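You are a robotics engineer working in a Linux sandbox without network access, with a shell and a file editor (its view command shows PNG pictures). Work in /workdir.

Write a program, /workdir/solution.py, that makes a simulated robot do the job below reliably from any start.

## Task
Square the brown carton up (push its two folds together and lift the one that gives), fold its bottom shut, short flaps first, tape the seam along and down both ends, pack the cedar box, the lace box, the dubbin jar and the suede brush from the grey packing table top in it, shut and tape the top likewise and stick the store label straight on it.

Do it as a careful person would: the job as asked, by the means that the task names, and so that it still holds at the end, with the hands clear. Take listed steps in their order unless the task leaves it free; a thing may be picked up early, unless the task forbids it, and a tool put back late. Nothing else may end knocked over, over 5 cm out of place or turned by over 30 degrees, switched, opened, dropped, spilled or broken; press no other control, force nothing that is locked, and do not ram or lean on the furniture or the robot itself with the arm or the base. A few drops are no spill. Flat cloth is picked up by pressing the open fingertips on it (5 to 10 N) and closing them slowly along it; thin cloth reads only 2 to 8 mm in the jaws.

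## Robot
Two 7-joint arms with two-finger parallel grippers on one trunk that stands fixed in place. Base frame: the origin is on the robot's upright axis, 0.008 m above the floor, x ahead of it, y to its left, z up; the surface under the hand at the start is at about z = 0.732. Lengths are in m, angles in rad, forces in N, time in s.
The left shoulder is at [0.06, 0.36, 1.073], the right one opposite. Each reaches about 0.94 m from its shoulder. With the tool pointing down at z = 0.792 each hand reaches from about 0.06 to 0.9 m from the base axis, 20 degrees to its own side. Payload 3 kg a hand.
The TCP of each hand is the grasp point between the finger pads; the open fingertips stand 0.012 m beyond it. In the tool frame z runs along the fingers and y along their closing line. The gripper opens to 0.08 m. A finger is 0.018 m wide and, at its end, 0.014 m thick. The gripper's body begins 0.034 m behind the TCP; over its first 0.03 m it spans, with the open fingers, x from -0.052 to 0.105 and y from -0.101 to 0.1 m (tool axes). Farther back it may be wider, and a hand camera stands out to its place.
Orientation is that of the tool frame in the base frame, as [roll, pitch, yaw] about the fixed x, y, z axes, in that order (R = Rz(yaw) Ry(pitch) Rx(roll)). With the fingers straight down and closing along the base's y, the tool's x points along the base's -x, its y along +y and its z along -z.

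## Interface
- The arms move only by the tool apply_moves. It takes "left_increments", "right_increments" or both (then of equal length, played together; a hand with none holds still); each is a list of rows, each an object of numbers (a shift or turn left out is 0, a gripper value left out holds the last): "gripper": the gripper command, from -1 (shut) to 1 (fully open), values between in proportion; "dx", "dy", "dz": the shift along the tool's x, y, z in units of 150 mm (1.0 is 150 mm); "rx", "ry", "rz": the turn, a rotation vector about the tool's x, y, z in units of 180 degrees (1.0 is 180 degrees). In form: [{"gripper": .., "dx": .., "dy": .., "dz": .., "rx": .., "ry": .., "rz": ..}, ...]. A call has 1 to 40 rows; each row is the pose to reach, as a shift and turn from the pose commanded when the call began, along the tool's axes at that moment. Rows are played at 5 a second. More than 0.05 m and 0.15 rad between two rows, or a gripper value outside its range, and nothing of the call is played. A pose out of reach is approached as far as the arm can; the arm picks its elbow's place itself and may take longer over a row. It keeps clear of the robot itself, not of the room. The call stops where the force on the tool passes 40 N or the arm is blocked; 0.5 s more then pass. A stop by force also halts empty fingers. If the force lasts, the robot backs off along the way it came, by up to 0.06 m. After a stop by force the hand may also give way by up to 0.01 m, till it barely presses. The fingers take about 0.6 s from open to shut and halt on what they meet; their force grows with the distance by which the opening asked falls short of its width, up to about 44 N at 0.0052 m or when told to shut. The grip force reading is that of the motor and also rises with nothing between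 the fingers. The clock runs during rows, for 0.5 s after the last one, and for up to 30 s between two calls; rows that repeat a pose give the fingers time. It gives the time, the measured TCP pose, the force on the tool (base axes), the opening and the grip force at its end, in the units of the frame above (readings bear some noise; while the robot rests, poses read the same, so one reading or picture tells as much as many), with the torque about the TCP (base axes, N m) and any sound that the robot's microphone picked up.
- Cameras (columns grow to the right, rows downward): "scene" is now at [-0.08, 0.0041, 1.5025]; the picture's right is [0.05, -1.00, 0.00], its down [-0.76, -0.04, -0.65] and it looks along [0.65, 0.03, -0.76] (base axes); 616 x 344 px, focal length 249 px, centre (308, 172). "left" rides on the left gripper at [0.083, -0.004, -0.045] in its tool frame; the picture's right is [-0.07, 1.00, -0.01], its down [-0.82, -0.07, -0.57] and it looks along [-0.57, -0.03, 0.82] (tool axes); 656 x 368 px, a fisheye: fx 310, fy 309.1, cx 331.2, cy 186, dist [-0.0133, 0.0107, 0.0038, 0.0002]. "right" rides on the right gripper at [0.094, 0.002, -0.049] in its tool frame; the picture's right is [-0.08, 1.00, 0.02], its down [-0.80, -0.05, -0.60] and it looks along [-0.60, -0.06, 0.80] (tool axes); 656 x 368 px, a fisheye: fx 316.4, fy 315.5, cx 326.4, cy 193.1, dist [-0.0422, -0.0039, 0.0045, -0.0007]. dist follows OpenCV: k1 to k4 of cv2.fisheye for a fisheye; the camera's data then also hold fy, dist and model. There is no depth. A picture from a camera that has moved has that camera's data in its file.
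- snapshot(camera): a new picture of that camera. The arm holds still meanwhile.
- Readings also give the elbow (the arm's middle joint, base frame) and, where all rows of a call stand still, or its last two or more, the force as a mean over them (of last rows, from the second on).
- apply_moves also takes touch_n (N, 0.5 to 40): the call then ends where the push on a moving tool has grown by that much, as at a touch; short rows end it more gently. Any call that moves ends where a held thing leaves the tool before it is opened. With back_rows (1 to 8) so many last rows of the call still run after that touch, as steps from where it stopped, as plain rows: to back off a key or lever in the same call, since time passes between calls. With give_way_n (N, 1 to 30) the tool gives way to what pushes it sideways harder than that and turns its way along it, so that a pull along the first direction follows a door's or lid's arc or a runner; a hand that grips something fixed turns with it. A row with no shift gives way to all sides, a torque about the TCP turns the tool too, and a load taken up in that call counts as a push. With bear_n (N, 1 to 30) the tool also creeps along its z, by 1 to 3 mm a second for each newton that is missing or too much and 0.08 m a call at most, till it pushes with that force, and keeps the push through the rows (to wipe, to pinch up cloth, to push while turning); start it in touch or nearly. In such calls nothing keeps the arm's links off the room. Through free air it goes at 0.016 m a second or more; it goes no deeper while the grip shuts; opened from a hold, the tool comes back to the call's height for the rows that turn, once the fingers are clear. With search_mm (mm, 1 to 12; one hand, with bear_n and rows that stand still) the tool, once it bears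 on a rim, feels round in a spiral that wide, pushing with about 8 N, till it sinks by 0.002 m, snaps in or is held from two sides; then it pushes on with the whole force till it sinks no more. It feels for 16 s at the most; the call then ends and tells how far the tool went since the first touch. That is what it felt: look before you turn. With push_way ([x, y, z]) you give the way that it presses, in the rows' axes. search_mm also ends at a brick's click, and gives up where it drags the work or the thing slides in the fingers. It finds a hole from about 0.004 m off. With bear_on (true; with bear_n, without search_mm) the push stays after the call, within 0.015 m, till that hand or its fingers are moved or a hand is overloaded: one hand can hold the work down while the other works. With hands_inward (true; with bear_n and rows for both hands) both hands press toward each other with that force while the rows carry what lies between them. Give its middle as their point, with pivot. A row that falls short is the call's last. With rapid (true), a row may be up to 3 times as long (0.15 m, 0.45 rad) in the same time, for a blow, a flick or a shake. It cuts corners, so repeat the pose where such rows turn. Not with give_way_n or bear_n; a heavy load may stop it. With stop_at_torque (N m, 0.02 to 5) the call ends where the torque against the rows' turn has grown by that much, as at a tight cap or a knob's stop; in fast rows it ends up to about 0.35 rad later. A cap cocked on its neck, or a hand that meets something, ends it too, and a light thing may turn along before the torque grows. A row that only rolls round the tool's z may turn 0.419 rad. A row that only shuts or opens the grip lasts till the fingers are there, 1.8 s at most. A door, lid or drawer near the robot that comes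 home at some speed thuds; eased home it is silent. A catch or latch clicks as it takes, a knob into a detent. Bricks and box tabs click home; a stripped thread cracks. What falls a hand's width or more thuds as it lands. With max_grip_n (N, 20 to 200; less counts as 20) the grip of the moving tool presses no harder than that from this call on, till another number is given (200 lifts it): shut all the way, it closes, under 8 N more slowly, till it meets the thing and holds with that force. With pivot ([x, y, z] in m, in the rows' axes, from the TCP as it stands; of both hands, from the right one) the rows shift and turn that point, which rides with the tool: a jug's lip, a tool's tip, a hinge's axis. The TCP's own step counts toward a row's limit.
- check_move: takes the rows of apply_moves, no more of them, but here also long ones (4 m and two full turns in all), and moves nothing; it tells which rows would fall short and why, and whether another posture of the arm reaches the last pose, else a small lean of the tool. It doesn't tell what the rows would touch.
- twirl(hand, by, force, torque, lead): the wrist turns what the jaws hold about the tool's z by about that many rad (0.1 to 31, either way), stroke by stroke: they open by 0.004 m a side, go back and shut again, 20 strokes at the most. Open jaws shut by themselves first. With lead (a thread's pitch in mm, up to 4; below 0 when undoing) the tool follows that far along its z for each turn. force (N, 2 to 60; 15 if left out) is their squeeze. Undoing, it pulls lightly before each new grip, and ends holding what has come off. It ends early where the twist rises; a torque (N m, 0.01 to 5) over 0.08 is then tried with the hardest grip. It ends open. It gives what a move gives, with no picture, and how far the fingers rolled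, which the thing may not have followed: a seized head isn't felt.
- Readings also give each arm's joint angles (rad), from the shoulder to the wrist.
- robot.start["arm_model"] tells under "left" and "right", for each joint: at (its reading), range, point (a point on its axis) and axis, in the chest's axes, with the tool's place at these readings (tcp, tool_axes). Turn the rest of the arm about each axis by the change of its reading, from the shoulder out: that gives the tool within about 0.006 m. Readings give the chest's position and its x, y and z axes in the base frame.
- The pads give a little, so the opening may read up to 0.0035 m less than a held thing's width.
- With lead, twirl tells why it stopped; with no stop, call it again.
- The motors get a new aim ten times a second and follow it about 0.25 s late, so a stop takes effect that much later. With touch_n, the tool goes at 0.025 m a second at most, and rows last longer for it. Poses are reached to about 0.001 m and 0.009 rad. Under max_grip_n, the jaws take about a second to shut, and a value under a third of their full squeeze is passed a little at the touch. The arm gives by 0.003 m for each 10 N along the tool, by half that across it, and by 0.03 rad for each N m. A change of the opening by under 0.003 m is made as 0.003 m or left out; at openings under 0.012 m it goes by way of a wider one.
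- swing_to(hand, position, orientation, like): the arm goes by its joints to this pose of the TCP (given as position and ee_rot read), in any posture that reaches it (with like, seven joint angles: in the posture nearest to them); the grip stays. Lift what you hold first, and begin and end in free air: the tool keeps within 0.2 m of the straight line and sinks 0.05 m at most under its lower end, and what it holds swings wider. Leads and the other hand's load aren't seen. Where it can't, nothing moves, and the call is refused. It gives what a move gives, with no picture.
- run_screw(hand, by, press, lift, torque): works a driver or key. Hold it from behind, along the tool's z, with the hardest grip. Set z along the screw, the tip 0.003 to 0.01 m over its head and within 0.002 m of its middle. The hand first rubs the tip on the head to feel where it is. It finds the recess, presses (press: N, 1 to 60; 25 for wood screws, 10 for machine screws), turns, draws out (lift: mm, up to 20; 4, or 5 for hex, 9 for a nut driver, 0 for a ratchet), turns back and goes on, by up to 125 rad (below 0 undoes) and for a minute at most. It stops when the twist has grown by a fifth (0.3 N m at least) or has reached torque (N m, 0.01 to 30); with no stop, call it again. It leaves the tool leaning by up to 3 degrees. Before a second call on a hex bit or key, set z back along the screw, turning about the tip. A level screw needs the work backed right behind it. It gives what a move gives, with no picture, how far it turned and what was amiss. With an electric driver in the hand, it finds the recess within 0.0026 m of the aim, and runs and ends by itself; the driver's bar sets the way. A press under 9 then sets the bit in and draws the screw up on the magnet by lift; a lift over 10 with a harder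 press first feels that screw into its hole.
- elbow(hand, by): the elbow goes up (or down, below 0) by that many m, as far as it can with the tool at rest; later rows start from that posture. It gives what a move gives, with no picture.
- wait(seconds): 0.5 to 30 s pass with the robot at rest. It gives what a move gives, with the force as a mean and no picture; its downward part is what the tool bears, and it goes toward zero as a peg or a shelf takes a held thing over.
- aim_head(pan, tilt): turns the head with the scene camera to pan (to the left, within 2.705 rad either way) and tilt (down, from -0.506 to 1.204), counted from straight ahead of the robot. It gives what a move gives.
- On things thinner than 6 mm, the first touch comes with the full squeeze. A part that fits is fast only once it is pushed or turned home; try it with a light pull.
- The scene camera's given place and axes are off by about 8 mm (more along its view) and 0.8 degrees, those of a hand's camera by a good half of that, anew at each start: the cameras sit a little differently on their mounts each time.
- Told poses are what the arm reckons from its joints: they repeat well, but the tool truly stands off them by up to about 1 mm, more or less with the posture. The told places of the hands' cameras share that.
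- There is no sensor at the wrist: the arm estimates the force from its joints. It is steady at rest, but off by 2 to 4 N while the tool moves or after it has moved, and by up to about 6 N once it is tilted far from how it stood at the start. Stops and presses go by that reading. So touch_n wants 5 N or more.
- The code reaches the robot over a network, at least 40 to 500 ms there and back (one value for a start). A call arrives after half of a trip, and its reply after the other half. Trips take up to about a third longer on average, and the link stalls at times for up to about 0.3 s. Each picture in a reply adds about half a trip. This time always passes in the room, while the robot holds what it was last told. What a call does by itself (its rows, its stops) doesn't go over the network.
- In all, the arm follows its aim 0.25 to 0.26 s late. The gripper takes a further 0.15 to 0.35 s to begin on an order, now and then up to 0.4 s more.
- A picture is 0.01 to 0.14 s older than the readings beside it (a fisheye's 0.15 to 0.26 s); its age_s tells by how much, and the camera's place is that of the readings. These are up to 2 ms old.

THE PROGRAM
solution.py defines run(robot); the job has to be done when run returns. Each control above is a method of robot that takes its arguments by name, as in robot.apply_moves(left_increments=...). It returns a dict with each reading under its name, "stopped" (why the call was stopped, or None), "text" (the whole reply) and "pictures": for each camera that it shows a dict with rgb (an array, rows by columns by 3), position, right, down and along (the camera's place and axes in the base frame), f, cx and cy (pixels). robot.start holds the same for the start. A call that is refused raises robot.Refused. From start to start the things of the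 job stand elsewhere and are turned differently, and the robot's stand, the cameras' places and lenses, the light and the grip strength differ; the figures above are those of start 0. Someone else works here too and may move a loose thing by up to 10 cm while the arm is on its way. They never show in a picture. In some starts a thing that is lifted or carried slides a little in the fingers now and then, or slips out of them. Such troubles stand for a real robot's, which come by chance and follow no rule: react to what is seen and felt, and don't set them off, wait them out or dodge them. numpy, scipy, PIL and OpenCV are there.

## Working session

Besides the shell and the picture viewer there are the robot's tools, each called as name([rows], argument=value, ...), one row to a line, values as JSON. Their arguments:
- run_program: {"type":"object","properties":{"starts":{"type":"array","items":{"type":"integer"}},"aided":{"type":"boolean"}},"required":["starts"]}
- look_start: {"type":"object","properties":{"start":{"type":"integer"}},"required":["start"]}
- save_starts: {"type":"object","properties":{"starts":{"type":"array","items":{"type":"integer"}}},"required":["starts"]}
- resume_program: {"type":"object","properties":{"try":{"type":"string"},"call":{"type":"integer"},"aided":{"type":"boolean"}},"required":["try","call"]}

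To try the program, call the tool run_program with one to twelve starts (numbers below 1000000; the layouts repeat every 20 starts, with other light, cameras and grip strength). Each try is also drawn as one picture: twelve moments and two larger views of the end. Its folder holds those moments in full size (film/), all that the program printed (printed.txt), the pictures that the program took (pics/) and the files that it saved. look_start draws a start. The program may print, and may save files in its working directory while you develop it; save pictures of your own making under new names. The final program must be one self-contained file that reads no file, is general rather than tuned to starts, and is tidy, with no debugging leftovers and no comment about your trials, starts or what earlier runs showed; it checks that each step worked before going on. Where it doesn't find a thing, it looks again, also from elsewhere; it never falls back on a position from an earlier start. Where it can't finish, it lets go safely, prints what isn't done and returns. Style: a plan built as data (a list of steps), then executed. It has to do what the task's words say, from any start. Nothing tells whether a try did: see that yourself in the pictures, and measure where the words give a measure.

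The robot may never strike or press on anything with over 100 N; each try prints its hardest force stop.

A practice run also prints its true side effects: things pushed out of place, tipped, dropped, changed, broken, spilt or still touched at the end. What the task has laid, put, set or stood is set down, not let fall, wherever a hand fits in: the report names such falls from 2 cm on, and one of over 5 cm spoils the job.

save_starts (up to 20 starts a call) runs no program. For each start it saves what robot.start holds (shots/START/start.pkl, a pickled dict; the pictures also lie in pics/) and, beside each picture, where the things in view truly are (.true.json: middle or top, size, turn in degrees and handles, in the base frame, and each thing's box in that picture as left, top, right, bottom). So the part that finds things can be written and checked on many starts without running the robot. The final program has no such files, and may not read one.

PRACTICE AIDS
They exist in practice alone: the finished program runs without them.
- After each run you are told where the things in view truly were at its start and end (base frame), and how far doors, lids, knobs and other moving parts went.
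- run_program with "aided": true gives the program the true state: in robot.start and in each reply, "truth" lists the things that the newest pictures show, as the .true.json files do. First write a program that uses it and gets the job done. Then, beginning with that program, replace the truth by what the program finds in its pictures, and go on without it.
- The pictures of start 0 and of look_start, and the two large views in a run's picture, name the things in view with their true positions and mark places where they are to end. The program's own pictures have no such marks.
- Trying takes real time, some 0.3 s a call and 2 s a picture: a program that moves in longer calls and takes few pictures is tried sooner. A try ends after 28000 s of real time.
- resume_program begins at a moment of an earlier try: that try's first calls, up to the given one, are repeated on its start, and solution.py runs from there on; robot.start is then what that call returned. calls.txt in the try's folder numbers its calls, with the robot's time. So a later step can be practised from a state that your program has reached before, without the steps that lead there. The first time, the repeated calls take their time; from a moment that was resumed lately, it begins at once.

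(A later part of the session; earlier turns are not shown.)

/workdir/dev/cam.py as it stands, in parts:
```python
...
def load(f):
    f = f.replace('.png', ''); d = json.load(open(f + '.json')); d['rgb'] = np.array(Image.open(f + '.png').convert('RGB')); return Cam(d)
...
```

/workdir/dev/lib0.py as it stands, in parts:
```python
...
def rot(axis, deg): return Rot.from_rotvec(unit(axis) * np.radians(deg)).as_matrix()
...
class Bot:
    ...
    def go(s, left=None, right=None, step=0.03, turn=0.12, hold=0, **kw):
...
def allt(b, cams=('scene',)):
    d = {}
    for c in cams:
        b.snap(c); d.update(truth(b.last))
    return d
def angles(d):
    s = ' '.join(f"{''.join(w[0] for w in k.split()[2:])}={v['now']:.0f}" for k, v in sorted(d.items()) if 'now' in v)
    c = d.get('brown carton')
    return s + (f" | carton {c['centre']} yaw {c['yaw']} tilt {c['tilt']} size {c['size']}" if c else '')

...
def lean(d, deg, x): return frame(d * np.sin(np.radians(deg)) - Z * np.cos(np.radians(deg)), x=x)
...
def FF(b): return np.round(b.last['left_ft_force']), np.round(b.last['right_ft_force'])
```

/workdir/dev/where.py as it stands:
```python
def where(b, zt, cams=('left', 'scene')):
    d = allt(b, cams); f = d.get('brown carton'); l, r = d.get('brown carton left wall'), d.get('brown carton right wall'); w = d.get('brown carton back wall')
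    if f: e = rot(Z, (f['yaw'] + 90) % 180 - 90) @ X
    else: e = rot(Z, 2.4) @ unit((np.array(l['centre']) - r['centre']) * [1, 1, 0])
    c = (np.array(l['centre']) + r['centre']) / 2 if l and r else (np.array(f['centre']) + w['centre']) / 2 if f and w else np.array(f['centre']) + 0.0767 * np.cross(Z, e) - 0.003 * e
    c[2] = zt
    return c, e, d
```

```bash
cd /workdir/dev && for f in sq.py e6.py e10.py e11.py e13.py e16.py e17.py flip.py e18.py e19.py e25.py; do echo "#### $f"; cat $f; done
```

```text
#### sq.py
def open_tube(b, A, u, zt, top=130):
    A = np.array([A[0], A[1], zt]); B = A + 0.37 * u
    def RLf(tl): return frame(u * np.sin(np.radians(tl)) - Z * np.cos(np.radians(tl)), x=-u)
    def RRf(tl): return frame(-u * np.sin(np.radians(tl)) - Z * np.cos(np.radians(tl)), x=u)
    def poses(th, sq, up=0.0, ta=7, tb=12):
        t = np.radians(th); Ra, Rb = RLf(ta), RRf(tb)
        pa = A + (up + 0.018 * np.sin(np.radians(ta)) - 0.0005) * Z + sq / 2 * u
        pb = A + u * (0.22 + 0.15 * np.cos(t) - sq / 2) + Z * (0.0015 + 0.15 * np.sin(t) + up)
        return (pa + Ra @ [0.009, 0, -0.0115], Ra, 0), (pb + Rb @ [0.009, 0, -0.0115], Rb, 0)
    def run(w, **k):
        b.go(left=[x[0] for x in w], right=[x[1] for x in w], **k)
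    run([poses(2, -0.03, 0.1), poses(2, -0.02, 0.03)]); run([poses(2, -0.015, 0.005)], step=0.008)
    run([poses(2, -0.012), poses(2, 0.012)], step=0.002, hold=1)
    run([poses(5, 0.016), poses(10, 0.02)], step=0.004, hold=2); print(b.last['left_ft_force'], ang(b))
    run([poses(20, 0.012), poses(30, 0.008), poses(45, 0.005)], step=0.008, hold=1); print(b.last['left_ft_force'], ang(b))
    A0 = A + 0.0035 * Z
    def st(th, phi, tl, tr, sq, lift=0.0):
        d = np.sqrt(0.22 ** 2 + 0.15 ** 2 + 2 * 0.22 * 0.15 * np.cos(np.radians(th))) - sq
        a = np.degrees(np.arctan2(0.15 * np.sin(np.radians(th)), 0.22 + 0.15 * np.cos(np.radians(th))))
        e = u * np.cos(np.radians(phi)) + Z * np.sin(np.radians(phi)); t = np.radians(max(a - phi, 0))
        pa = A0 + Z * (0.22 * np.sin(t) + lift) + u * (0.22 - 0.22 * np.cos(t)); pb = pa + d * e
        Ra, Rb = RLf(tl), RRf(tr)
        return (pa + Ra @ [0.009, 0, -0.010], Ra, 0), (pb + Rb @ [0.009, 0, -0.0095], Rb, 0)
    def mv(*aa, **k):
        run([st(*a) for a in aa], step=0.008, **k)
        print(aa[-1], b.last['left_ft_force'], b.last['right_ft_force'], ang(b))
    mv((55, 12, 12, 12, 0.003, 0.004), (70, 5, 20, 12, 0.002, 0.006), (90, 0, 25, 12, 0.001, 0.008))
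    mv((105, 0, 30, 12, 0, 0.008), (120, 0, 35, 12, 0, 0.008), (top, 0, 42, 12, 0, 0.008))
    return mv
def set_down(b, mv, u):
    mv((120, 0, 35, 10, 0, 0.008), (105, 0, 30, 10, 0, 0.006), (90, 10, 25, 10, 0, 0.004), (82, 20, 22, 10, 0, 0.003), (78, 30, 20, 10, 0, 0.003))
    mv((62, 25, 15, 10, -0.004, 0.003))
    l, r = b.cmd['left'], b.cmd['right']
    b.go(left=[(l[0] - 0.02 * u + 0.01 * Z, l[1]), (l[0] - 0.04 * u + 0.2 * Z, l[1])], right=[(r[0] + 0.03 * u, r[1]), (r[0] + 0.04 * u + 0.1 * Z, r[1])])
#### e6.py
def run(robot):
    b = Bot(robot); d = allt(b)
    c = d['brown carton']; zt = c['foot_top_z'][0]
    u = rot(Z, c['yaw']) @ X; v = np.cross(Z, u)
    f = d['brown carton back bottom flap']; fc = np.array(f['centre'])
    p = fc - 0.018 * v
    R = frame(v, y=-Z); Rd = frame(-Z, y=-v)
    b.go(right=[(p - 0.08 * v + 0.15 * Z, Rd, 0.04), (p - 0.06 * v + 0.05 * Z, R, 0.04), (p - 0.05 * v, R, 0.04)]); b.show('pre'); print(b.last['right_joint angles'])
    b.go(right=[(p, R, 0.04)], step=0.015); b.go(right=[(p, R, 0.0)], hold=4); b.show('pinch')
    path = []
    for a in range(10, 91, 10):
        s, cs = np.sin(np.radians(a)), np.cos(np.radians(a)); hb = p[2] - zt
        piv = p + 0.233 * v * (1 - 0.6 * a / 90); piv[2] = zt + 0.015 * s
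        path.append((piv - v * (0.233 * cs) + v * hb * s * 0.5 + Z * (0.233 * s + hb * cs), rot(-u, a) @ R, 0.0))
    b.go(right=path[:4], step=0.015); print(ang(b))
    b.go(right=path[4:], step=0.015); print(ang(b))
    q = path[-1][0].copy(); q[2] = zt + 0.233
    b.go(right=[(q, Rd, 0.0)], step=0.004, hold=3); b.show('down'); print(ang(b))
    b.go(right=[(q, Rd, 0.04)], hold=3); b.go(right=[(q + 0.1 * Z, Rd, 0.04)]); b.go(right=[([0.45, -0.3, 1.15], Rd, 0.04)])
    print(angles(allt(b, ('scene', 'left'))))
#### e10.py
def cen(d, k): return np.array(d['brown carton' + (' ' + k if k else '')]['centre'])
def run(robot):
    b = Bot(robot); d = allt(b, ('scene', 'left'))
    L, Rr = cen(d, 'left wall'), cen(d, 'right wall'); u = unit(Rr - L); v = np.cross(Z, u)
    def pose(W, n, a, r=0.042, off=0.0175, t=42):
        s, c = np.sin(np.radians(a)), np.cos(np.radians(a)); H = W + 0.002 * n + 0.047 * Z - 0.008 * v
        R = frame(n * np.sin(np.radians(t)) - Z * np.cos(np.radians(t)), x=-v)
        return (H + r * (s * n + c * Z) + off * (-c * n + s * Z), R, 0)
    def mv(aa, **k):
        b.go(left=[pose(L, u, a, **k) for a in aa], right=[pose(Rr, -u, a, **k) for a in aa], step=0.012, hold=2)
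    mv([0], off=0.03)
    for a in (90, 90, 110, 120, 130, 140):
        mv(list(range(20, a, 15)) + [a]); print(a, b.last['left_ft_force'], b.last['right_ft_force'], ang(b))
        if max(np.linalg.norm(b.last[h + '_ft_force']) for h in ('left', 'right')) > 22: break
        mv(range(a, 29, -15)); print('   rel', ang(b))
    mv(range(a, -1, -15)); mv([0], off=0.04); print('   rel', ang(b))
    b.go(left=[pose(L, u, 0, r=0.15, off=0.08)], right=[pose(Rr, -u, 0, r=0.15, off=0.08)])
#### e11.py
def shut_paths(top, e):
    s = np.cross(Z, e); Rh = lean(e, 0, s); R1 = lean(s, 60, -e); R2 = lean(e, 40, e)
    hold = [(top + 0.036 * s + z * Z, Rh, 0.08) for z in (0.13, 0.05, 0.008)]
    H1 = top - 0.075 * s + 0.07 * e; H2 = top + 0.075 * s - 0.06 * e
    f1 = [(arc(H1, s, 0, 0.06, 0.04), R1, 0)] + [(arc(H1, s, a, np.interp(a, [0, 30, 90], [0.06, 0.06, 0.04])), R1, 0) for a in range(0, 91, 15)]
    f2 = [(arc(H2, -s, 0, 0.066, 0.04), R2, 0)] + [(arc(H2, -s, a, np.interp(a, [0, 45, 90], [0.066, 0.066, 0.075])), R2, 0) for a in range(0, 91, 15)]
    return hold, f1, f2
def run(robot):
    b = Bot(robot); d = allt(b, ('scene', 'left'))
    L, Rr = cen(d, 'left wall'), cen(d, 'right wall'); u = unit(Rr - L); v = np.cross(Z, u); c = (L + Rr) / 2
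    p = cen(d, 'back bottom flap') + 0.018 * Z; R = lean(u, 0, -u)
    b.go(left=[([0.45, 0.35, 1.1], DOWN, 0.08)], right=[(p + 0.1 * Z - 0.1 * v + 0.1 * u, R, 0.04)])
    b.go(right=[(p + 0.08 * Z, R, 0.04)]); b.go(right=[(p, R, 0.04)], step=0.015); b.go(right=[(p, R, 0)], hold=4)
    Q = rot(Z, -np.degrees(np.arctan2(u[1], u[0]))); c2 = np.array([0.62, 0, c[2]]); p2 = c2 + Q @ (p - c)
    b.go(right=[(p + 0.02 * Z, R, 0), (p2 + 0.02 * Z, Q @ R, 0)], step=0.02); b.go(right=[(p2, Q @ R, 0)], step=0.004, hold=1)
    b.go(right=[(p2, Q @ R, 0.03)], hold=3); b.go(right=[(p2 + 0.1 * Z, Q @ R, 0.03), ([0.6, -0.25, 1.08], DOWN, 0)])
    d = allt(b, ('scene', 'left')); print(angles(d))
    L, Rr = cen(d, 'left wall'), cen(d, 'right wall'); e = unit(Rr - L); s = np.cross(Z, e); top = (L + Rr) / 2 + 0.0505 * Z; print(top, e)
    hold, f1, f2 = shut_paths(top, e)
    b.go(left=hold[:2], right=[(f1[0][0] - 0.05 * s, *f1[0][1:]), f1[0]]); b.go(left=hold[2:], step=0.01, hold=2); print('hold', *FF(b), ang(b))
    for w in f1[1:]:
        b.go(right=[w], step=0.01, hold=1); print(*FF(b), ang(b))
    b.go(right=[(f1[-1][0] - 0.003 * Z, *f1[-1][1:])], hold=1)
    b.go(left=[hold[0], (f2[0][0] + 0.08 * Z, *f2[0][1:]), f2[0]]); print('free', *FF(b), ang(b))
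    for w in f2[1::2]:
        b.go(left=[w], step=0.01, hold=1); print(*FF(b), ang(b))
    b.go(left=[(f2[-1][0] - 0.006 * Z, *f2[-1][1:])], step=0.003, hold=1)
    b.go(right=[(f1[-1][0] + 0.03 * Z - 0.02 * s, *f1[-1][1:]), ([0.6, -0.3, 1.05], DOWN, 0.06)]); print(*FF(b), angles(allt(b, ('scene', 'left'))))
#### e13.py
def shut_paths(top, e):
    s = np.cross(Z, e); Rh = lean(e, 0, s); R1 = lean(rot(Z, -15) @ s, 33, rot(Z, -15) @ -s)
    hold = lambda z: (top + 0.038 * s + z * Z, Rh, 0.08)
    H1 = top - 0.075 * s + 0.065 * e; H2 = top + 0.075 * s - 0.065 * e
    f1 = lambda a, off=0.0: (arc(H1, s, a, np.interp(a, [0, 12, 35, 55, 90], [0.083, 0.079, 0.077, 0.074, 0.070]), off + np.interp(a, [0, 40, 55, 90], [0.0, 0.0035, 0.0045, 0.014])) - R1 @ [-0.009, 0, 0.011], R1, 0)
    def f2(a, off=0.0):
        R = rot(e, -np.interp(a, [0, 50, 85], [33, 30, 0])) @ lean(e, 30, -e)
        return (arc(H2, -s, a, np.interp(a, [0, 12, 35, 55, 90], [0.077, 0.074, 0.074, 0.075, 0.075]), off + 0.0035) - R @ [0.009, 0, 0.011], R, 0)
    return hold, f1, f2
def run(robot):
    b = Bot(robot); d = allt(b, ('scene', 'left'))
    L, Rr = cen(d, 'left wall'), cen(d, 'right wall'); e = unit(Rr - L); s = np.cross(Z, e); top = (L + Rr) / 2 + 0.0505 * Z; print(top, e)
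    hold, f1, f2 = shut_paths(top, e)
    b.go(left=[hold(0.13), hold(0.05)], right=[f1(0, 0.06), f1(0, 0.025)]); b.go(left=[hold(0.004)], step=0.01)
    b.go(right=[f1(a) for a in (0, 12, 24, 36, 48)], step=0.006, hold=1); b.go(left=[hold(0.13)], step=0.015)
    b.go(right=[f1(a) for a in (60, 75, 90)] + [f1(90, -0.005)], step=0.006, hold=1); print(*FF(b), ang(b))
    b.go(left=[(f2(0, 0.03)[0] + 0.08 * Z, *f2(0)[1:]), f2(0, 0.03)])
    for a in (0, 24, 48, 72, 90):
        b.go(left=[f2(max(a - 12, 0)), f2(a)], step=0.006, turn=0.06, hold=1); print(a, *FF(b), ang(b))
    b.go(left=[f2(90, -0.008)], step=0.003, hold=1)
    b.go(right=[(f1(90)[0] + 0.03 * Z - 0.02 * s, *f1(90)[1:]), ([0.58, -0.33, 1.0], DOWN, 0.06)]); d = allt(b, ('scene', 'left', 'right')); print(*FF(b), angles(d))
    g = d['red tape gun']; G = rot(Z, g['yaw']); R = G @ DOWN; p = np.array(g['centre']) + G @ [-0.048, -0.017, 0.004]
    b.go(right=[(p + 0.1 * Z, R, 0.06), (p + 0.03 * Z, R, 0.06)]); b.go(right=[(p, R, 0.06)], step=0.006); b.go(right=[(p, R, 0)], hold=4)
    b.go(right=[(p + 0.2 * Z, R, 0)]); print(b.last['right_gripper_width'])
    b.go(right=[(*gunpose(top + 0.15 * e - 0.2 * s + 0.03 * Z, e, 88)[2:], 0), (*gunpose(top + 0.15 * e + 0.0 * Z, e, 88)[2:], 0)], hold=2); d = allt(b, ('scene', 'left')); print(*FF(b), d['red tape gun'], b.last['right_joint angles'])
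#### e16.py
def run(robot):
    b = Bot(robot); b.cmd['left'] = (b.cmd['left'][0] - 0.002 * Z, b.cmd['left'][1])
    e = X; s = Y; top = np.array([0.6225, -0.0055, 0.916]); r = 0.0125; W = 0.1135
    def G(x, z, p=88): return (*gunpose(top + x * e + z * Z, e, p)[2:], 0)
    def roller():
        p, R = b.pose('right'); return p + R @ DOWN.T @ np.array([0.189, -0.033, -0.004]) - top
    way = lambda v: list(map(float, b.cmd['right'][1].T @ v))
    b.go(right=[G(W + r + 0.02, -0.055)], step=0.015); b.go(right=[G(W + r + 0.003, -0.055)], step=0.006)
    b.go(right=[G(W + r - 0.007, -0.055)], step=0.003, hold=2); print('press', *FF(b), roller())
    b.go(right=[G(W + r - 0.007, -0.004)], step=0.008, hold=1); print('up', *FF(b), roller())
    b.go(right=[G(W - 0.005 + (r - 0.002) * np.cos(a), -0.002 + r * np.sin(a)) for a in np.radians([22, 45, 67, 90])], step=0.005, hold=1); print('corner', *FF(b), roller())
    b.go(right=[G(W - 0.005, r - 0.002)], hold=3, bear_n=10, push_way=way(-Z)); print('bear', *FF(b), roller(), b.last['text'][:150])
    b.cmd['right'] = b.pose('right'); z = roller()[2]
    b.go(right=[G(0.0, z)], step=0.01, hold=1, bear_n=10, push_way=way(-Z)); print('top', *FF(b), roller(), b.last['text'][:150]); b.cmd['right'] = b.pose('right'); z = roller()[2]
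    p, R = b.cmd['left']; Rs = lean(-s, 40, s); tip = top + 0.03 * e + 0.06 * s; q = tip - Rs @ [0.009, 0, 0.011]
    b.go(left=[(p + 0.03 * Z, R, 0)], step=0.01); b.go(left=[(p + [-0.03, 0.15, 0.06], R, 0), (q + [0, 0.1, 0.07], Rs, 0), (q + [0, 0.0, 0.015], Rs, 0)]); print(*FF(b), ang(b))
    b.go(left=[(q - 0.006 * Z, Rs, 0)], step=0.002, touch_n=10); print('side', *FF(b), b.pose('left')[0] - q, ang(b))
    b.go(right=[G(0, z, 88), G(-0.04, z - 0.001, 65), G(-0.08, z - 0.003, 45), G(-W + 0.004, z - 0.003, 40)], step=0.012, hold=1); print('near', *FF(b), roller())
    b.go(right=[G(-W + 0.005 - r * np.sin(a), -0.004 + r * np.cos(a), 40) for a in np.radians([22, 45, 67, 90])], step=0.005, hold=1); print('corner', *FF(b), roller())
    b.go(right=[G(-W - r + 0.005, -0.055, 35)], step=0.008, hold=1); print('down', *FF(b), roller(), ang(b))
    b.go(right=[G(-W - r - 0.02, -0.05, 35), G(-W - r - 0.03, 0.05, 45)], step=0.015)
    p, R, g = G(-W - r - 0.03, 0.05, 45); b.go(right=[(p - 0.25 * s, R, g)], left=[(q + 0.05 * Z, Rs, 0)]); print(ang(b))
    b.go(left=[(q + 0.15 * Z + 0.05 * s, Rs, 0.08)])
    for eye, at in (([0.62, 0.1, 1.12], [0.62, 0, 0.91]), ([0.42, 0.1, 1.03], [0.55, 0, 0.89])):
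        q, Q = lookpose('left', np.array(eye), at, down=Z)
        b.swing('left', q, Q); d = allt(b, ('left',))
    print(angles(d))
#### e17.py
def run(robot):
    b = Bot(robot); zt = 0.737
    G = rot(Z, -44); R = G @ DOWN; p = np.array([0.55, -0.37, 0.766]) + G @ [-0.048, -0.017, 0.004]
    b.go(right=[(p + 0.2 * Z, R, 0), (p + 0.02 * Z, R, 0)]); b.go(right=[(p, R, 0)], step=0.002, hold=2); print(*FF(b)); b.go(right=[(p, R, 0.06)], hold=3); b.go(right=[(p + 0.2 * Z, R, 0.08)])
    b.swing('left', [0.55, 0.3, 1.05], DOWN)
    d = allt(b); print(d['red tape gun'])
    e = rot(Z, 1) @ X; s = np.cross(Z, e); piv = np.array([0.6285, -0.004, 0.846])
    def mv(*aa, **k):
        b.go(left=[flip_pose(piv + z * Z, e, th, sq, side=1) for z, th, sq in aa], right=[flip_pose(piv + z * Z, e, th, sq, side=-1) for z, th, sq in aa], **k)
    mv((0.15, 0, -0.04), (0.03, 0, -0.02), (0, 0, -0.008)); mv((0, 0, 0.002), step=0.002, hold=2); print(*FF(b), ang(b))
    mv((0.07, 0, 0.002), step=0.015, hold=1); print(*FF(b), ang(b))
    for t0 in (0, 45, 90, 135):
        mv(*[(0.07, t, 0.002) for t in range(t0 + 15, t0 + 46, 15)], turn=0.1, hold=1); print(*FF(b), ang(b))
    z = zt + 0.07 - 0.846
    mv((z + 0.012, 180, 0.002), step=0.015); mv((z, 180, 0.002), step=0.002, hold=2); print(*FF(b), ang(b))
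    mv((z, 180, -0.02), step=0.01); mv((z + 0.18, 180, -0.06)); d = allt(b, ('scene', 'left', 'right')); print(angles(d))
#### flip.py
def flip_pose(c, e, th, grip, sq, lift, side, T=13):
    """c: table point under the carton's middle; grip: (along, below the taped face)"""
    s = np.cross(Z, e); Q = rot(s, th); t = np.radians(T * (1 - th / 90)); n = -side * s
    low = 0.1135 * abs(np.sin(np.radians(th))) + 0.0895 * abs(np.cos(np.radians(th)))
    R = frame(n * np.cos(t) - Z * np.sin(t), x=-(Z * np.cos(t) + n * np.sin(t))); k = 1 if t > 0 else -1
    p = grip[0] * e + (0.0895 - grip[1]) * Z - n * (0.0785 - sq) + k * 0.009 * Z - R @ [-0.009 * k, 0, 0.012]
    return (c + (low + lift) * Z + Q @ p, Q @ R, 0.08)
#### e18.py
def run(robot):
    b = Bot(robot); zt = 0.737
    e = rot(Z, 1) @ X; s = np.cross(Z, e); c = np.array([0.6285, -0.004, zt])
    def mv(*aa, **k):
        b.go(left=[flip_pose(c, e, th, g, sq, z, 1) for z, th, sq in aa], right=[flip_pose(c, e, th, g, sq, z, -1) for z, th, sq in aa], **k)
    q = 0.0055; g = (-0.05, 0.025); mv((0.12, 0, -0.04))
    for t0, g in ((0, (-0.05, 0.025)), (90, (-0.05, 0.088))):
        mv((0, t0, -0.015)); mv((0, t0, -0.004), step=0.008); mv((0, t0, q), step=0.003, hold=1); print(*FF(b), ang(b))
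        mv(*[(0.015, t, q) for t in range(t0, t0 + 91, 10)], turn=0.1, step=0.02, hold=1); print(*FF(b), ang(b))
        mv((0.005, t0 + 90, q), step=0.005); mv((0, t0 + 90, q), step=0.002, hold=1); print(*FF(b), ang(b), b.last['left_joint angles'], b.last['right_joint angles'])
        mv((0, t0 + 90, -0.015), step=0.005)
    mv((0.02, 180, -0.04), (0.2, 180, -0.1)); b.go(left=[([0.55, 0.25, 1.1], DOWN)], right=[([0.55, -0.25, 1.1], DOWN)]); d = allt(b, ('scene', 'left', 'right')); print(angles(d))
#### e19.py
def run(robot):
    b = Bot(robot); zt = 0.737
    e = rot(Z, -1) @ X; s = np.cross(Z, e); top = np.array([0.627, -0.0025, zt + 0.1025])
    def P(side, a, r=0.062, off=0.016):
        n = side * s; R = lean(-n, 8, n)
        return (arc(top + 0.075 * n, n, a, r, off) + 0.0 * Z, R, 0)
    def mv(aa, **k): b.go(left=[P(1, a, **k) for a in aa], right=[P(-1, a, **k) for a in aa], step=0.012, hold=1)
    mv([0], r=0.16, off=0.018); mv([0], off=0.018); last = 0
    for a in (40, 70, 90, 105):
        mv(list(range(last, a, 15)) + [a]); print(a, *FF(b), ang(b, ('left', 'scene'))); last = int(a * 0.3)
        mv(list(range(a, last, -15)) + [last]); print('   rel', ang(b, ('left', 'scene')))
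    mv([last], r=0.16)
    b.go(right=[([0.5, -0.3, 1.1], DOWN)], left=[([0.45, 0.15, 1.0], DOWN, 0.08)])
    p = np.array([0.424, 0.099, 0.781]); R = lean(e, 0, s)
    b.go(left=[(p + 0.2 * Z, R, 0.08), (p + 0.04 * Z, R, 0.08)]); b.go(left=[(p - 0.002 * Z, R, 0.08)], step=0.01); b.go(left=[(p - 0.002 * Z, R, 0)], hold=4)
    q = top + 0.05 * e + 0.045 * Z
    b.go(left=[(p + 0.26 * Z, R, 0), (q + 0.15 * Z, R, 0), (q, R, 0)], hold=1); print(*FF(b), b.last['left_gripper_width'])
    b.go(left=[(q, R, 0.07)], hold=3); print(b.last['text'][-300:]); b.go(left=[(q + 0.12 * Z, R, 0.07)]); print(allt(b, ('left',)).get('dubbin jar'))
#### e25.py
def run(robot):
    b = Bot(robot); zt = 0.737
    d = allt(b, ('scene', 'left')); f = d['brown carton']; e = rot(Z, f['yaw'] - 180) @ X; s = np.cross(Z, e); c = np.array(f['centre']) + 0.0767 * s - 0.003 * e; c[2] = zt
    def fl(cams=('scene',)):
        d = allt(b, cams); return ' '.join(f"{k.split()[2][0]}={v['now']:.0f}" for k, v in sorted(d.items()) if 'top flap' in k) + f" {d.get('brown carton', {}).get('centre')} F {FF(b)}"
    top = c + 0.1025 * Z
    def L(side, a, up=0.0):
        n = side * s; R = lean(-n, np.interp(a, [0, 40], [0, 35]), n)
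        edge = arc(top + 0.075 * n, -n, a, np.interp(a, [-10, 10], [0.076, 0.062]), 0.0035)
        return (edge - R @ [-0.009, 0, np.interp(a, [-10, 10], [-0.004, 0.011])] + up * Z, R, 0)
    def ml(aa, **k): b.go(left=[L(1, a, **k) for a in aa], right=[L(-1, a, **k) for a in aa], step=0.012, hold=1)
    b.go(left=[(top + [0.0, 0.25, 0.2], DOWN)], right=[(top + [0, -0.25, 0.2], DOWN)])
    ml([-80], up=0.12); ml([-80], up=0.02); print(fl()); lo = -60
    for a, lo2 in ((-20, -60), (0, -45), (20, -35), (40, -25), (40, -25), (55, -15)):
        ml(list(range(lo, a, 10)) + [a]); print('L', a, fl()); lo = lo2; ml(list(range(a, lo, -10)) + [lo]); print('   rel', fl())
    ml([-30], up=0.08)
```

```bash
cd /workdir/dev && for f in kin.py col.py lay.py cam.py m.py; do echo "#### $f"; cat $f; done; tail -40 ../runs/049_start14/calls.txt; ls ../shots/14 ../shots/14/pics ../data
```

```text
#### kin.py
import numpy as np, pickle
from scipy.spatial.transform import Rotation as Rot
from lib0 import *
S0 = pickle.load(open('/workdir/shots/0/start.pkl', 'rb'))
def rodr(a, t):
    K = np.array([[0, -a[2], a[1]], [a[2], 0, -a[0]], [-a[1], a[0], 0]]); return np.eye(3) + np.sin(t) * K + (1 - np.cos(t)) * K @ K
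class Arm:
    def __init__(s, h, start=S0):
        m = start['arm_model'][h]; s.q0 = np.array(m['at']); s.lim = np.array(m['range']); c = np.array(start['chest position'])
        s.pt = np.array(m['point']) + c; s.ax = np.array([unit(a) for a in m['axis']]); s.tcp = np.array(m['tcp']) + c; s.R0 = np.array(m['tool_axes']).T
    def fk(s, q):
        R = np.eye(3); t = np.zeros(3); P = []; A = []
        for i in range(7):
            p = R @ s.pt[i] + t; a = R @ s.ax[i]; P.append(p); A.append(a)
            Ri = rodr(a, q[i] - s.q0[i]); R = Ri @ R; t = Ri @ (t - p) + p
        return R @ s.tcp + t, R @ s.R0, np.array(P), np.array(A)
    def ik(s, p, R, q, it=60, pull=0.05):
        q = np.array(q, float); mid = s.lim.mean(1); half = (s.lim[:, 1] - s.lim[:, 0]) / 2
        for k in range(it):
            pp, RR, P, A = s.fk(q)
            e = np.r_[p - pp, 0.2 * Rot.from_matrix(R @ RR.T).as_rotvec()]
            J = np.vstack([np.cross(A, pp - P).T, 0.2 * A.T])
            Ji = J.T @ np.linalg.inv(J @ J.T + 1e-4 * np.eye(6))
            x = (q - mid) / half; g = -pull * (x ** 7) * 4 if k < it - 6 else 0 * x
            dq = Ji @ e + (np.eye(7) - Ji @ J) @ g
            q = np.clip(q + dq * min(1, 0.3 / (np.abs(dq).max() + 1e-9)), s.lim[:, 0], s.lim[:, 1])
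        pp, RR, P, A = s.fk(q)
        return q, np.linalg.norm(p - pp) + 0.2 * Rot.from_matrix(R @ RR.T).magnitude()
    def follow(s, poses, q=None):
        q = s.q0 if q is None else q; p0, R0 = s.fk(q)[:2]; out = []
        for p, R in poses:
            p = np.array(p, float); rv = Rot.from_matrix(R0.T @ R).as_rotvec(); n = int(max(np.linalg.norm(p - p0) / 0.04, np.linalg.norm(rv) / 0.15)) + 1; worst = 0
            for j in range(1, n + 1):
                q, e = s.ik(p0 + (p - p0) * j / n, R0 @ Rot.from_rotvec(rv * j / n).as_matrix(), q, it=12); worst = max(worst, e)
            p0, R0 = p, R; out.append((q.copy(), worst, s.margin(q)))
        return out
    def margin(s, q): return float(np.minimum(q - s.lim[:, 0], s.lim[:, 1] - q).min())
    def sols(s, p, R, n=14, seed=0):
        rs = np.random.RandomState(seed); out = []
        for i in range(n):
            q = s.q0.copy(); q[0] = np.arctan2(p[1] - s.pt[0][1], p[0] - s.pt[0][0]) + rs.uniform(-.6, .6); q[2] = rs.uniform(-.8, .8); q[4] = rs.uniform(-2.6, 2.6); q[5] = rs.uniform(0.3, 2.5); q[6] = rs.uniform(-2.5, 2.5)
            q, e = s.ik(np.array(p), R, np.clip(q, s.lim[:, 0], s.lim[:, 1]), it=70)
            if e < 0.002: out.append((s.margin(q), q))
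        return sorted(out, key=lambda x: -x[0])
#### col.py
"""offline clearance checks: hands / arms / gun as point clouds"""
import numpy as np
from scipy.spatial import cKDTree
from lib0 import *
def boxpts(lo, hi, d=0.006):
    g = [np.linspace(a, b, max(2, int(np.ceil((b - a) / d)) + 1)) for a, b in zip(lo, hi)]
    P = np.stack(np.meshgrid(*g, indexing='ij'), -1); m = np.ones(P.shape[:3], bool); m[1:-1, 1:-1, 1:-1] = False
    return P[m]
def cyl(c, r, z0, z1, d=0.008):
    a = np.linspace(0, 2 * np.pi, int(2 * np.pi * r / d) + 3); out = [np.c_[c[0] + r * np.cos(a), c[1] + r * np.sin(a), 0 * a + z] for z in np.linspace(z0, z1, int(abs(z1 - z0) / d) + 2)]
    for q in np.arange(d, r, d): out += [np.c_[c[0] + q * np.cos(a), c[1] + q * np.sin(a), 0 * a + z] for z in (z0, z1)]
    return np.vstack(out)
_H = {}
def hand(h, w):
    k = (h, round(w, 3))
    if k not in _H:
        m = 0.001; cx = 92 if h == 'left' else 103; a = w / 2 / m; B = lambda lo, hi: boxpts(np.array(lo) * m, np.array(hi) * m)
        tip = B([-9, a, -12], [9, a + 14, 11]); base = np.vstack([B([-10, a, -22], [10, a + 20, -12]), B([-10.5, a, -36], [10.5, a + 26, -22])])
        F = np.array([1, -1, 1]); t = np.linspace(0, 1, 8)[:, None]
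        _H[k] = dict(tip=np.vstack([tip, tip * F]), finger=np.vstack([base, base * F]),
            palm=np.vstack([B([-21, -102, -60], [21, 102, -35]), B([-30, -102, -105], [30, 102, -60])]), box=B([-52, -15, -90], [-28, 15, -45]),
            cam=np.vstack([B([cx - 14, -17, -84], [cx + 16, 15, -52])] + [B([x - 6, -8, z - 7], [x + 6, 8, z + 7]) for x, z in (np.array([30, -100]) * (1 - t) + t * [cx - 12, -80])]),
            wrist=cyl((0, 0), 0.046, -0.105, -0.26))
    return _H[k]
def gun():
    m = 0.001; B = lambda lo, hi: boxpts(np.array(lo) * m, np.array(hi) * m)
    return dict(roll=cyl((0.035, 0.0075), 0.055, -0.029, 0.029), roller=cyl((0.141, -0.05), 0.0125, -0.029, 0.029, 0.004), handle=B([-153, -28, -15], [-20, -6, 15]), nose=B([60, -50, -29], [135, -22, 29]))
def place(parts, p, R, pre=''): return {pre + k: P @ R.T + p for k, P in parts.items()}
def sdbox(P, c, R, half):
    q = np.abs((P - c) @ R) - half
def panels(top, e, short=(0, 0), long=(0, 0)):
    """top: centre of the plane of the long flaps' hinges; short = (+e, -e) flap angles, long = (+s, -s)"""
    s = np.cross(Z, e); out = {}; Rc = np.column_stack([e, s, Z])
    for nm, n, D, W, a, dz in (('S+', e, 0.11, 0.142, short[0], -0.0035), ('S-', -e, 0.11, 0.142, short[1], -0.0035), ('L+', s, 0.075, 0.22, long[0], 0), ('L-', -s, 0.075, 0.22, long[1], 0)):
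        t = np.cross(Z, n); d = Z * np.cos(np.radians(a)) - n * np.sin(np.radians(a)); o = np.cross(t, d); H = top + D * n + dz * Z
        out[nm] = (H + 0.038 * d + 0.00175 * o, np.column_stack([o, t, d]), np.array([0.00175, W / 2, 0.038]))
        out['w' + nm] = (top + (D + 0.00175) * n - 0.0505 * Z, np.column_stack([n, t, Z]), np.array([0.00175, W / 2 + 0.004, 0.0505 + dz]))
    return out
def clear(parts, boxes, skip=()):
    r = [(float(sdbox(P, *b).min()), k, n) for k, P in parts.items() if k not in skip for n, b in boxes.items()]
    return min(r)
def apart(A, B):
    return min((float(cKDTree(Q).query(P)[0].min()), a, b) for a, P in A.items() for b, Q in B.items())
def armpts(arm, q):
    p, R, P, A = arm.fk(q); out = []
    def foot(i, j):
        M = np.array([A[i], -A[j]]).T; t = np.linalg.lstsq(M, P[j] - P[i], rcond=None)[0]; return P[i] + t[0] * A[i]
    sh, el, wr, w7 = foot(0, 1), foot(3, 2), foot(4, 5), foot(6, 5)
    for a, b in ((sh - 0.33 * Z, sh), (sh, el), (el, wr), (wr, w7)): out += [a + (b - a) * t for t in np.linspace(0, 1, 12)]
    return np.array(out)     # radius ~0.065
#### lay.py
import json, glob, numpy as np
def things(s):
    T = {}
    for c in ('right', 'left', 'scene'):
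        d = json.load(open(f'/workdir/shots/{s}/pics/000_{c}.true.json'))
        for x in (d if isinstance(d, list) else d.get('things', d)): T[x['name']] = x
    return T
def carton(T):
    if 'brown carton' in T:
        c = T['brown carton']; a = np.radians(c['yaw']); u = np.array([np.cos(a), np.sin(a)]); return np.array(c['centre'][:2]) - 0.11 * u, u
    l, k = np.array(T['brown carton left wall']['centre'][:2]), np.array(T['brown carton back wall']['centre'][:2]); u = (k - l) / np.linalg.norm(k - l)
    return l - 0.075 * u, u
def outline(x, n=12):
    a = np.radians(x['yaw']); e = np.array([[np.cos(a), np.sin(a)], [-np.sin(a), np.cos(a)]]); g = np.linspace(-.5, .5, n)
    return np.array([np.array(x['centre'][:2]) + (i * x['size'][0]) * e[0] + (j * x['size'][1]) * e[1] for i in g for j in g])
if __name__ == '__main__':
    for s in range(20):
        T = things(s); A, u = carton(T); v = np.array([-u[1], u[0]]); out = []
        for k in ('red tape gun', 'cedar box', 'lace box', 'dubbin jar', 'suede brush'):
            if k not in T: out.append(k[:4] + '?'); continue
            P = outline(T[k]) - A; a, b = P @ u, P @ v; m = abs(b) < 0.11
            if m.any():
                if a[m].mean() > 0.18: out.append(f'{k[:4]} B+{a[m].min()-0.37:.2f}')
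                else: out.append(f'{k[:4]} A-{-a[m].max():.2f}')
        print(s, (A + 0.185 * u).round(2), round(np.degrees(np.arctan2(u[1], u[0]))), out)
#### cam.py
import numpy as np, cv2, json
from PIL import Image
class Cam:
    def __init__(s, d):
        s.rgb = d.get('rgb'); s.p = np.array(d['position'], float)
        s.R = np.array([d['right'], d['down'], d['along']], float)
        s.f = np.array([d['f'], d.get('fy', d['f'])], float); s.c = np.array([d['cx'], d['cy']], float)
        s.k = np.array(d['dist'], float) if 'dist' in d else None
    def px(s, P):
        q = (np.asarray(P, float) - s.p) @ s.R.T
        if s.k is None: return q[..., :2] / q[..., 2:] * s.f + s.c
        r = np.hypot(q[..., 0], q[..., 1]); t = np.arctan2(r, q[..., 2]); t2 = t * t
        d = t * (1 + t2 * (s.k[0] + t2 * (s.k[1] + t2 * (s.k[2] + t2 * s.k[3]))))
        return q[..., :2] * (d / np.maximum(r, 1e-9))[..., None] * s.f + s.c
    def ray(s, uv):
        m = (np.asarray(uv, float) - s.c) / s.f
        if s.k is None: q = np.concatenate([m, np.ones_like(m[..., :1])], -1)
        else:
            d = np.linalg.norm(m, axis=-1); t = d.copy()
            for _ in range(10):
                t2 = t * t; t = d / (1 + t2 * (s.k[0] + t2 * (s.k[1] + t2 * (s.k[2] + t2 * s.k[3]))))
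            q = np.concatenate([m * (np.sin(t) / np.maximum(d, 1e-9))[..., None], np.cos(t)[..., None]], -1)
        q = q @ s.R
        return q / np.linalg.norm(q, axis=-1, keepdims=True)
    def on(s, uv, z):
        r = s.ray(uv); return s.p + r * ((z - s.p[2]) / r[..., 2])[..., None]
def load(f):
    f = f.replace('.png', ''); d = json.load(open(f + '.json')); d['rgb'] = np.array(Image.open(f + '.png').convert('RGB')); return Cam(d)
def ortho(c, o, u, v, ur, vr, res=0.0005, grid=0.01, gamma=1):
    a = np.arange(ur[0], ur[1], res); b = np.arange(vr[1], vr[0], -res)
    P = np.asarray(o) + a[None, :, None] * np.asarray(u) + b[:, None, None] * np.asarray(v)
    m = c.px(P).astype(np.float32)
    im = cv2.remap(c.rgb, m[..., 0], m[..., 1], cv2.INTER_CUBIC)
    if gamma != 1: im = (255 * (im / 255.) ** gamma).astype(np.uint8)
    if grid:
        g = im.copy()
        for k in range(int(np.ceil(ur[0] / grid)), int(ur[1] / grid) + 1):
            x = int(round((k * grid - ur[0]) / res)); cv2.line(g, (x, 0), (x, len(b)), (0, 255, 255) if k % 5 else (255, 0, 255), 1)
        for k in range(int(np.ceil(vr[0] / grid)), int(vr[1] / grid) + 1):
            y = int(round((vr[1] - k * grid) / res)); cv2.line(g, (0, y), (len(a), y), (0, 255, 255) if k % 5 else (255, 0, 255), 1)
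        im = cv2.addWeighted(im, 0.75, g, 0.25, 0)
        for k in range(int(np.ceil(ur[0] / grid)), int(ur[1] / grid) + 1):
            if k % 5 == 0: cv2.putText(im, f'{k*grid*1000:.0f}', (int(round((k * grid - ur[0]) / res)) + 2, 12), 0, 0.45, (255, 255, 0), 1)
        for k in range(int(np.ceil(vr[0] / grid)), int(vr[1] / grid) + 1):
            if k % 5 == 0: cv2.putText(im, f'{k*grid*1000:.0f}', (2, int(round((vr[1] - k * grid) / res)) - 2), 0, 0.45, (255, 255, 0), 1)
    return im
def save(ims, f='/tmp/a.png', cols=None):
    cols = cols or len(ims); w = max(i.shape[1] for i in ims); h = max(i.shape[0] for i in ims)
    W = np.zeros((h * ((len(ims) + cols - 1) // cols), w * cols, 3), np.uint8)
    for i, im in enumerate(ims): W[(i // cols) * h:(i // cols) * h + im.shape[0], (i % cols) * w:(i % cols) * w + im.shape[1]] = im
    Image.fromarray(W).save(f)
#### m.py
#!/usr/bin/env python3
"""m.py out cols scale files... : montage"""
import sys
from PIL import Image, ImageDraw
out, cols, sc = sys.argv[1], int(sys.argv[2]), float(sys.argv[3])
fs = sys.argv[4:]
ims = [Image.open(f).convert('RGB') for f in fs]
ims = [im.resize((int(im.width*sc), int(im.height*sc)), Image.LANCZOS) for im in ims]
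w = max(i.width for i in ims); h = max(i.height for i in ims)
W = Image.new('RGB', (w*cols, h*((len(ims)+cols-1)//cols)))
for i, im in enumerate(ims):
    ImageDraw.Draw(im).text((3, 3), fs[i].split('/')[-1], fill=(255, 255, 0))
    W.paste(im, ((i % cols)*w, (i//cols)*h))
W.save(out)
213 362.1 s apply_moves
214 364.5 s apply_moves
215 366.1 s apply_moves
216 370.1 s apply_moves
217 370.1 s snapshot
218 370.2 s snapshot
219 370.3 s snapshot
220 370.4 s snapshot
221 372.8 s apply_moves
222 374.2 s apply_moves
223 378.3 s apply_moves
224 384.1 s apply_moves
225 386.3 s apply_moves
226 389.4 s apply_moves
227 389.5 s snapshot
228 391.9 s apply_moves
229 394.9 s apply_moves
230 396.7 s apply_moves
231 396.7 s snapshot
232 396.8 s snapshot
233 396.9 s snapshot
234 397.0 s snapshot
235 401.6 s apply_moves
236 403.0 s apply_moves
237 406.4 s apply_moves
238 411.9 s apply_moves
239 414.1 s apply_moves
240 415.9 s apply_moves
241 415.9 s snapshot
242 418.1 s apply_moves
243 419.9 s apply_moves
244 421.7 s apply_moves
245 421.7 s snapshot
246 421.9 s snapshot
247 421.9 s snapshot
248 422.0 s snapshot
249 426.2 s apply_moves
250 427.6 s apply_moves
251 431.6 s apply_moves
252 433.0 s apply_moves
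../shots/14:
pics
start.pkl

../shots/14/pics:
000_left.json
000_left.png
000_left.true.json
000_right.json
000_right.png
000_right.true.json
000_scene.json
000_scene.png
000_scene.true.jsonls: cannot access '../data': No such file or directory
```

View /workdir/start0/pics/000_scene.png

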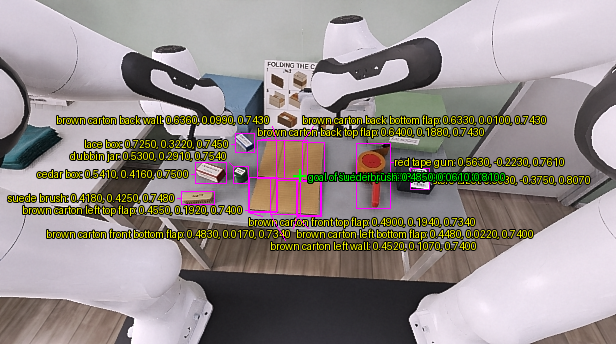

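```bash
cd /workdir && mkdir -p data && cat runs/049_start14/printed.txt | cut -c1-260; ls runs/049_start14 runs/049_start14/pics | head -30; python3 -c "
import json
for x in json.load(open('shots/14/pics/000_scene.true.json')): print({k:v for k,v in x.items() if k!='box'})
" | cut -c1-220
```

```text
suede brush 0.036
  at [ 0.  2. -1.] [-1. -0.  0.] [-0.0455  0.001   0.04  ] 0.010000000000000009
  end [-0.0585  0.0055  0.023 ] 82.0 0 [ 0.     -0.0005  0.    ] [ 0.9986 -0.0523  0.    ]
cedar box 0.049
  at [ 1. -0. -1.] [-1.  1. -0.] [0.0035 0.0005 0.033 ] 0.009000000000000008
  end [0.0035 0.0025 0.022 ] 87.0 0 [0. 0. 0.] [ 0.9986 -0.0523  0.    ]
lace box 0.0394
  !! left stopped stopped in row 4 (left hand): the held thing left the tool; the commanded pose is now the  err [ 0.1996  0.2719 -0.0325] 1.102 
Traceback (most recent call last):
  File "solution.py", line 129, in run
    b.go(left=[(p + 0.22 * Z, R, 0), P(0, a, ts, 0.24, 0), P(0, a, ts, 0.16, 0)]); b.go(left=[P(0, a, ts, z + 0.015, 0)], step=0.012)
    ~~~~^^^^^^^^^^^^^^^^^^^^^^^^^^^^^^^^^^^^^^^^^^^^^^^^^^^^^^^^^^^^^^^^^^^^^^^^^
  File "solution.py", line 63, in go
    if o['stopped'] and 'touch_n' not in kw and s.strict: raise Stop()
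                                                          ^^^^^^^^^^^^
<run_path>.Stop
runs/049_start14:
calls.txt
film
film.png
pics
printed.txt
solution.py

runs/049_start14/pics:
254_scene.json
254_scene.png
255_left.json
255_left.png
256_scene.json
256_scene.png
263_left.json
263_left.png
268_left.json
268_left.png
269_scene.json
269_scene.png
270_left.json
270_left.png
271_scene.json
271_scene.png
278_left.json
278_left.png
283_left.json
283_left.png
284_scene.jsonTraceback (most recent call last):
  File "<string>", line 3, in <module>
    for x in json.load(open('shots/14/pics/000_scene.true.json')): print({k:v for k,v in x.items() if k!='box'})
                                                                                         ^^^^^^^
AttributeError: 'str' object has no attribute 'items'
```

```bash
cd /workdir/dev && cat > e29.py <<'EOF'
def run(robot):
    b = Bot(robot); zt = 0.737
    def P(bb, a, ts, z, w, te=0.0):
        R = rot(s, -bb) @ rot(e, a) @ lean(e, 0, s); return (c + (0.074 * (R[:, 2] @ e) + te) * e + ts * s + z * Z, R, w)
    for nm, bb, a, pre, te, ts, z, off in (('lace box', -33, 15, 15, 0, 0.008, 0.072, 0.008), ('dubbin jar', 0, 8, 8, 0.003, 0.002, 0.083, 0)):
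        c, e, d = where(b, zt); s = np.cross(Z, e); it = d[nm]; L, W, H = it['size']; print(c, e, it)
        if 'jar' in nm:
            x = s; p = np.array(it['centre']) + off * x + (H / 2 - 0.008) * Z; R = lean(x, pre, x)
            b.go(left=[(p + 0.22 * Z, R, 0.075), (p + 0.04 * Z, R, 0.075)]); b.go(left=[(p, R, 0.075)], step=0.01); b.go(left=[(p, R, 0)], hold=5, max_grip_n=20); print(nm, b.last['left_gripper_width'])
        p, R = b.cmd['left']
        b.go(left=[(p + 0.22 * Z, R, 0), P(0, a, ts, 0.24, 0), P(0, a, ts, 0.16, 0)]); b.go(left=[P(0, a, ts, z + 0.015, 0)], step=0.012)
        b.go(left=[P(bb * k, a, ts, z + 0.015 * (1 - k * k), 0, te * k) for k in (0.25, 0.5, 0.75, 1)], step=0.005, turn=0.06, hold=1); it = allt(b, ('left',))[nm]; print('  at', *FF(b), np.array(it['centre']) - c, it['foot_top_z'][0] - zt, it['tilt'])
        b.go(left=[P(bb, a, ts, z, W + w, te) for w in (0.004, 0.008, 0.014)], hold=1)
        b.go(left=[P(bb * k, a, ts, z + dz, W + 0.014, te * k) for k, dz in ((1, 0.025), (0.66, 0.03), (0.33, 0.03), (0, 0.03))], step=0.01, turn=0.08)
        b.go(left=[P(0, a, ts, 0.2, 0.075)], step=0.02); c2, e2, d = where(b, zt); print('  end', np.array(d[nm]['centre']) - c2, d[nm]['yaw'], d[nm]['tilt'], c2 - c, e2)
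    print(angles(d))
    for nm in ('suede brush', 'cedar box', 'lace box', 'dubbin jar'):
        if nm in d: print(nm, np.array(d[nm]['centre']) - c2, d[nm]['yaw'], d[nm]['tilt'], np.array(d[nm]['foot_top_z']) - zt)
EOF
cat lib0.py where.py e29.py > ../solution.py
```

```text
(no output)
```

resume_program(try="049_start14", call=251, aided=true)

```text
start 14: the program ran to its end; ended at 473 s after 25 calls; force stops 0; side effects: none; picture: runs/050_start14/film.png
truly, at the start (base frame, m): brown carton middle [0.674, 0.004, 0.739], turned -76.0 degrees; cedar box middle [0.731, 0.35, 0.755], turned 171.0 degrees; brown carton inside top [0.631, -0.007, 0.815], turned -76.0 degrees; lace box middle [0.765, 0.243, 0.75], turned 123.0 degrees; dubbin jar middle [0.424, 0.099, 0.759], turned -125.0 degrees; suede brush middle [0.583, 0.23, 0.753], turned -171.0 degrees; store label middle [0.383, -0.528, 0.812], turned -118.0 degrees; brown carton back bottom flap middle [0.624, -0.163, 0.748], turned to 0.0 degrees (shut 90.0, open 0.0); red tape gun middle [0.55, -0.37, 0.766], turned -44.0 degrees; brown carton back wall middle [0.71, -0.142, 0.748], turned to 178.0 degrees (shut 90.0, open 0.0); brown carton left bottom flap middle [0.583, 0.017, 0.745], turned to 0.0 degrees (shut 90.0, open 0.0); brown carton left wall middle [0.666, 0.038, 0.745], turned to 2.0 degrees (shut 90.0, open 0.0); brown carton front bottom flap middle [0.588, -0.018, 0.739], turned to 0.0 degrees (shut 90.0, open 0.0); brown carton left top flap middle [0.748, 0.058, 0.745], turned to 0.0 degrees (shut 90.0, open 0.0); brown carton back top flap middle [0.797, -0.12, 0.748], turned to 0.0 degrees (shut 90.0, open 0.0); brown carton front top flap middle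 [0.76, 0.025, 0.739], turned to 0.0 degrees (shut 90.0, open 0.0)
truly, at the end (base frame, m): brown carton middle [0.562, -0.107, 0.789], turned 177.0 degrees; cedar box middle [0.568, -0.028, 0.758], turned 87.0 degrees; brown carton inside top [0.567, -0.03, 0.745], turned 177.0 degrees; lace box middle [0.51, -0.03, 0.789], turned 88.0 degrees; dubbin jar middle [0.567, -0.028, 0.799], turned -125.0 degrees; suede brush middle [0.5, -0.025, 0.76], turned 85.0 degrees; store label middle [0.383, -0.528, 0.812], turned -118.0 degrees; brown carton back top flap middle [0.567, 0.077, 0.863], turned to -52.6 degrees (shut 90.0, open 0.0); brown carton right top flap middle [0.452, -0.024, 0.874], turned to -0.1 degrees (shut 90.0, open 0.0); brown carton left top flap middle [0.675, -0.036, 0.874], turned to 0.0 degrees (shut 90.0, open 0.0); brown carton front top flap middle [0.56, -0.137, 0.863], turned to -52.8 degrees (shut 90.0, open 0.0); brown carton back wall middle [0.565, 0.047, 0.789], turned to 92.4 degrees (shut 90.0, open 0.0); brown carton right wall middle [0.452, -0.023, 0.789], turned to 87.6 degrees (shut 90.0, open 0.0); brown carton left wall middle [0.675, -0.036, 0.789], turned to 87.6 degrees (shut 90.0, open 0.0); brown carton back bottom flap middle [0.563, 0.009, 0.739], turned to 90.1 degrees (shut 90.0, open 0.0); brown carton front bottom flap middle [0.564, -0.069, 0.739], turned to 90.1 degrees (shut 90.0, open 0.0)
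truly, parts that move: brown carton back bottom flap turns from 90 (shut) to 0 (open) degrees: 0 at the start, 0 to 90.2 on the way, 90.1 at the end; brown carton back wall turns from 90 (shut) to 0 (open) degrees: 178 at the start, 92.4 to 178 on the way, 92.4 at the end; brown carton left bottom flap turns from 90 (shut) to 0 (open) degrees: 0 at the start, 0 to 89.9 on the way, 89.8 at the end; brown carton left wall turns from 90 (shut) to 0 (open) degrees: 2 at the start, 2 to 87.6 on the way, 87.6 at the end; brown carton front bottom flap turns from 90 (shut) to 0 (open) degrees: 0 at the start, 0 to 90.2 on the way, 90.1 at the end; brown carton left top flap turns from 90 (shut) to 0 (open) degrees: 0 at the start, 0 to 0 on the way, 0 at the end; brown carton back top flap turns from 90 (shut) to 0 (open) degrees: 0 at the start, -52.6 to 0 on the way, -52.6 at the end; brown carton front top flap turns from 90 (shut) to 0 (open) degrees: 0 at the start, -52.9 to 0 on the way, -52.8 at the end
[ 0.5605 -0.029   0.737 ] [ 0.9986 -0.0523  0.    ] {'name': 'lace box', 'centre': [0.77, 0.243, 0.75], 'size': [0.095, 0.04, 0.026], 'yaw': 148.0, 'tilt': 0, 'foot_top_z': [0.737, 0.763]}
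  at [1. 2. 0.] [-1.  0.  0.] [-0.0445 -0.      0.064 ] 0.041000000000000036 34
  end [-0.0535 -0.0005  0.052 ] 88.0 0 [ 0.003  -0.0005  0.    ] [ 0.9986 -0.0523  0.    ]
[ 0.5635 -0.0295  0.737 ] [ 0.9986 -0.0523  0.    ] {'name': 'dubbin jar', 'centre': [0.42, 0.3, 0.759], 'size': [0.052, 0.052, 0.044], 'yaw': -125.0, 'tilt': 0, 'foot_top_z': [0.737, 0.781]}
dubbin jar 0.0512
  at [-0.  1. -0.] [-1. -0.  1.] [0.0035 0.0015 0.071 ] 0.04800000000000004 0
  end [0.0035 0.0015 0.062 ] -125.0 0 [0. 0. 0.] [ 0.9986 -0.0523  0.    ]
bbf=90 btf=-53 bw=92 fbf=90 ftf=-53 ltf=0 lw=88 rtf=-0 rw=88 | carton [0.562, -0.107, 0.789] yaw 177.0 tilt 90 size [0.22, 0.101, 0.004]
suede brush [-0.0635  0.0045  0.023 ] 85.0 0 [0.007 0.039]
cedar box [0.0045 0.0015 0.021 ] 87.0 0 [0.003 0.04 ]
lace box [-0.0535 -0.0005  0.052 ] 88.0 0 [0.039 0.065]
dubbin jar [0.0035 0.0015 0.062 ] -125.0 0 [0.039 0.084]
```

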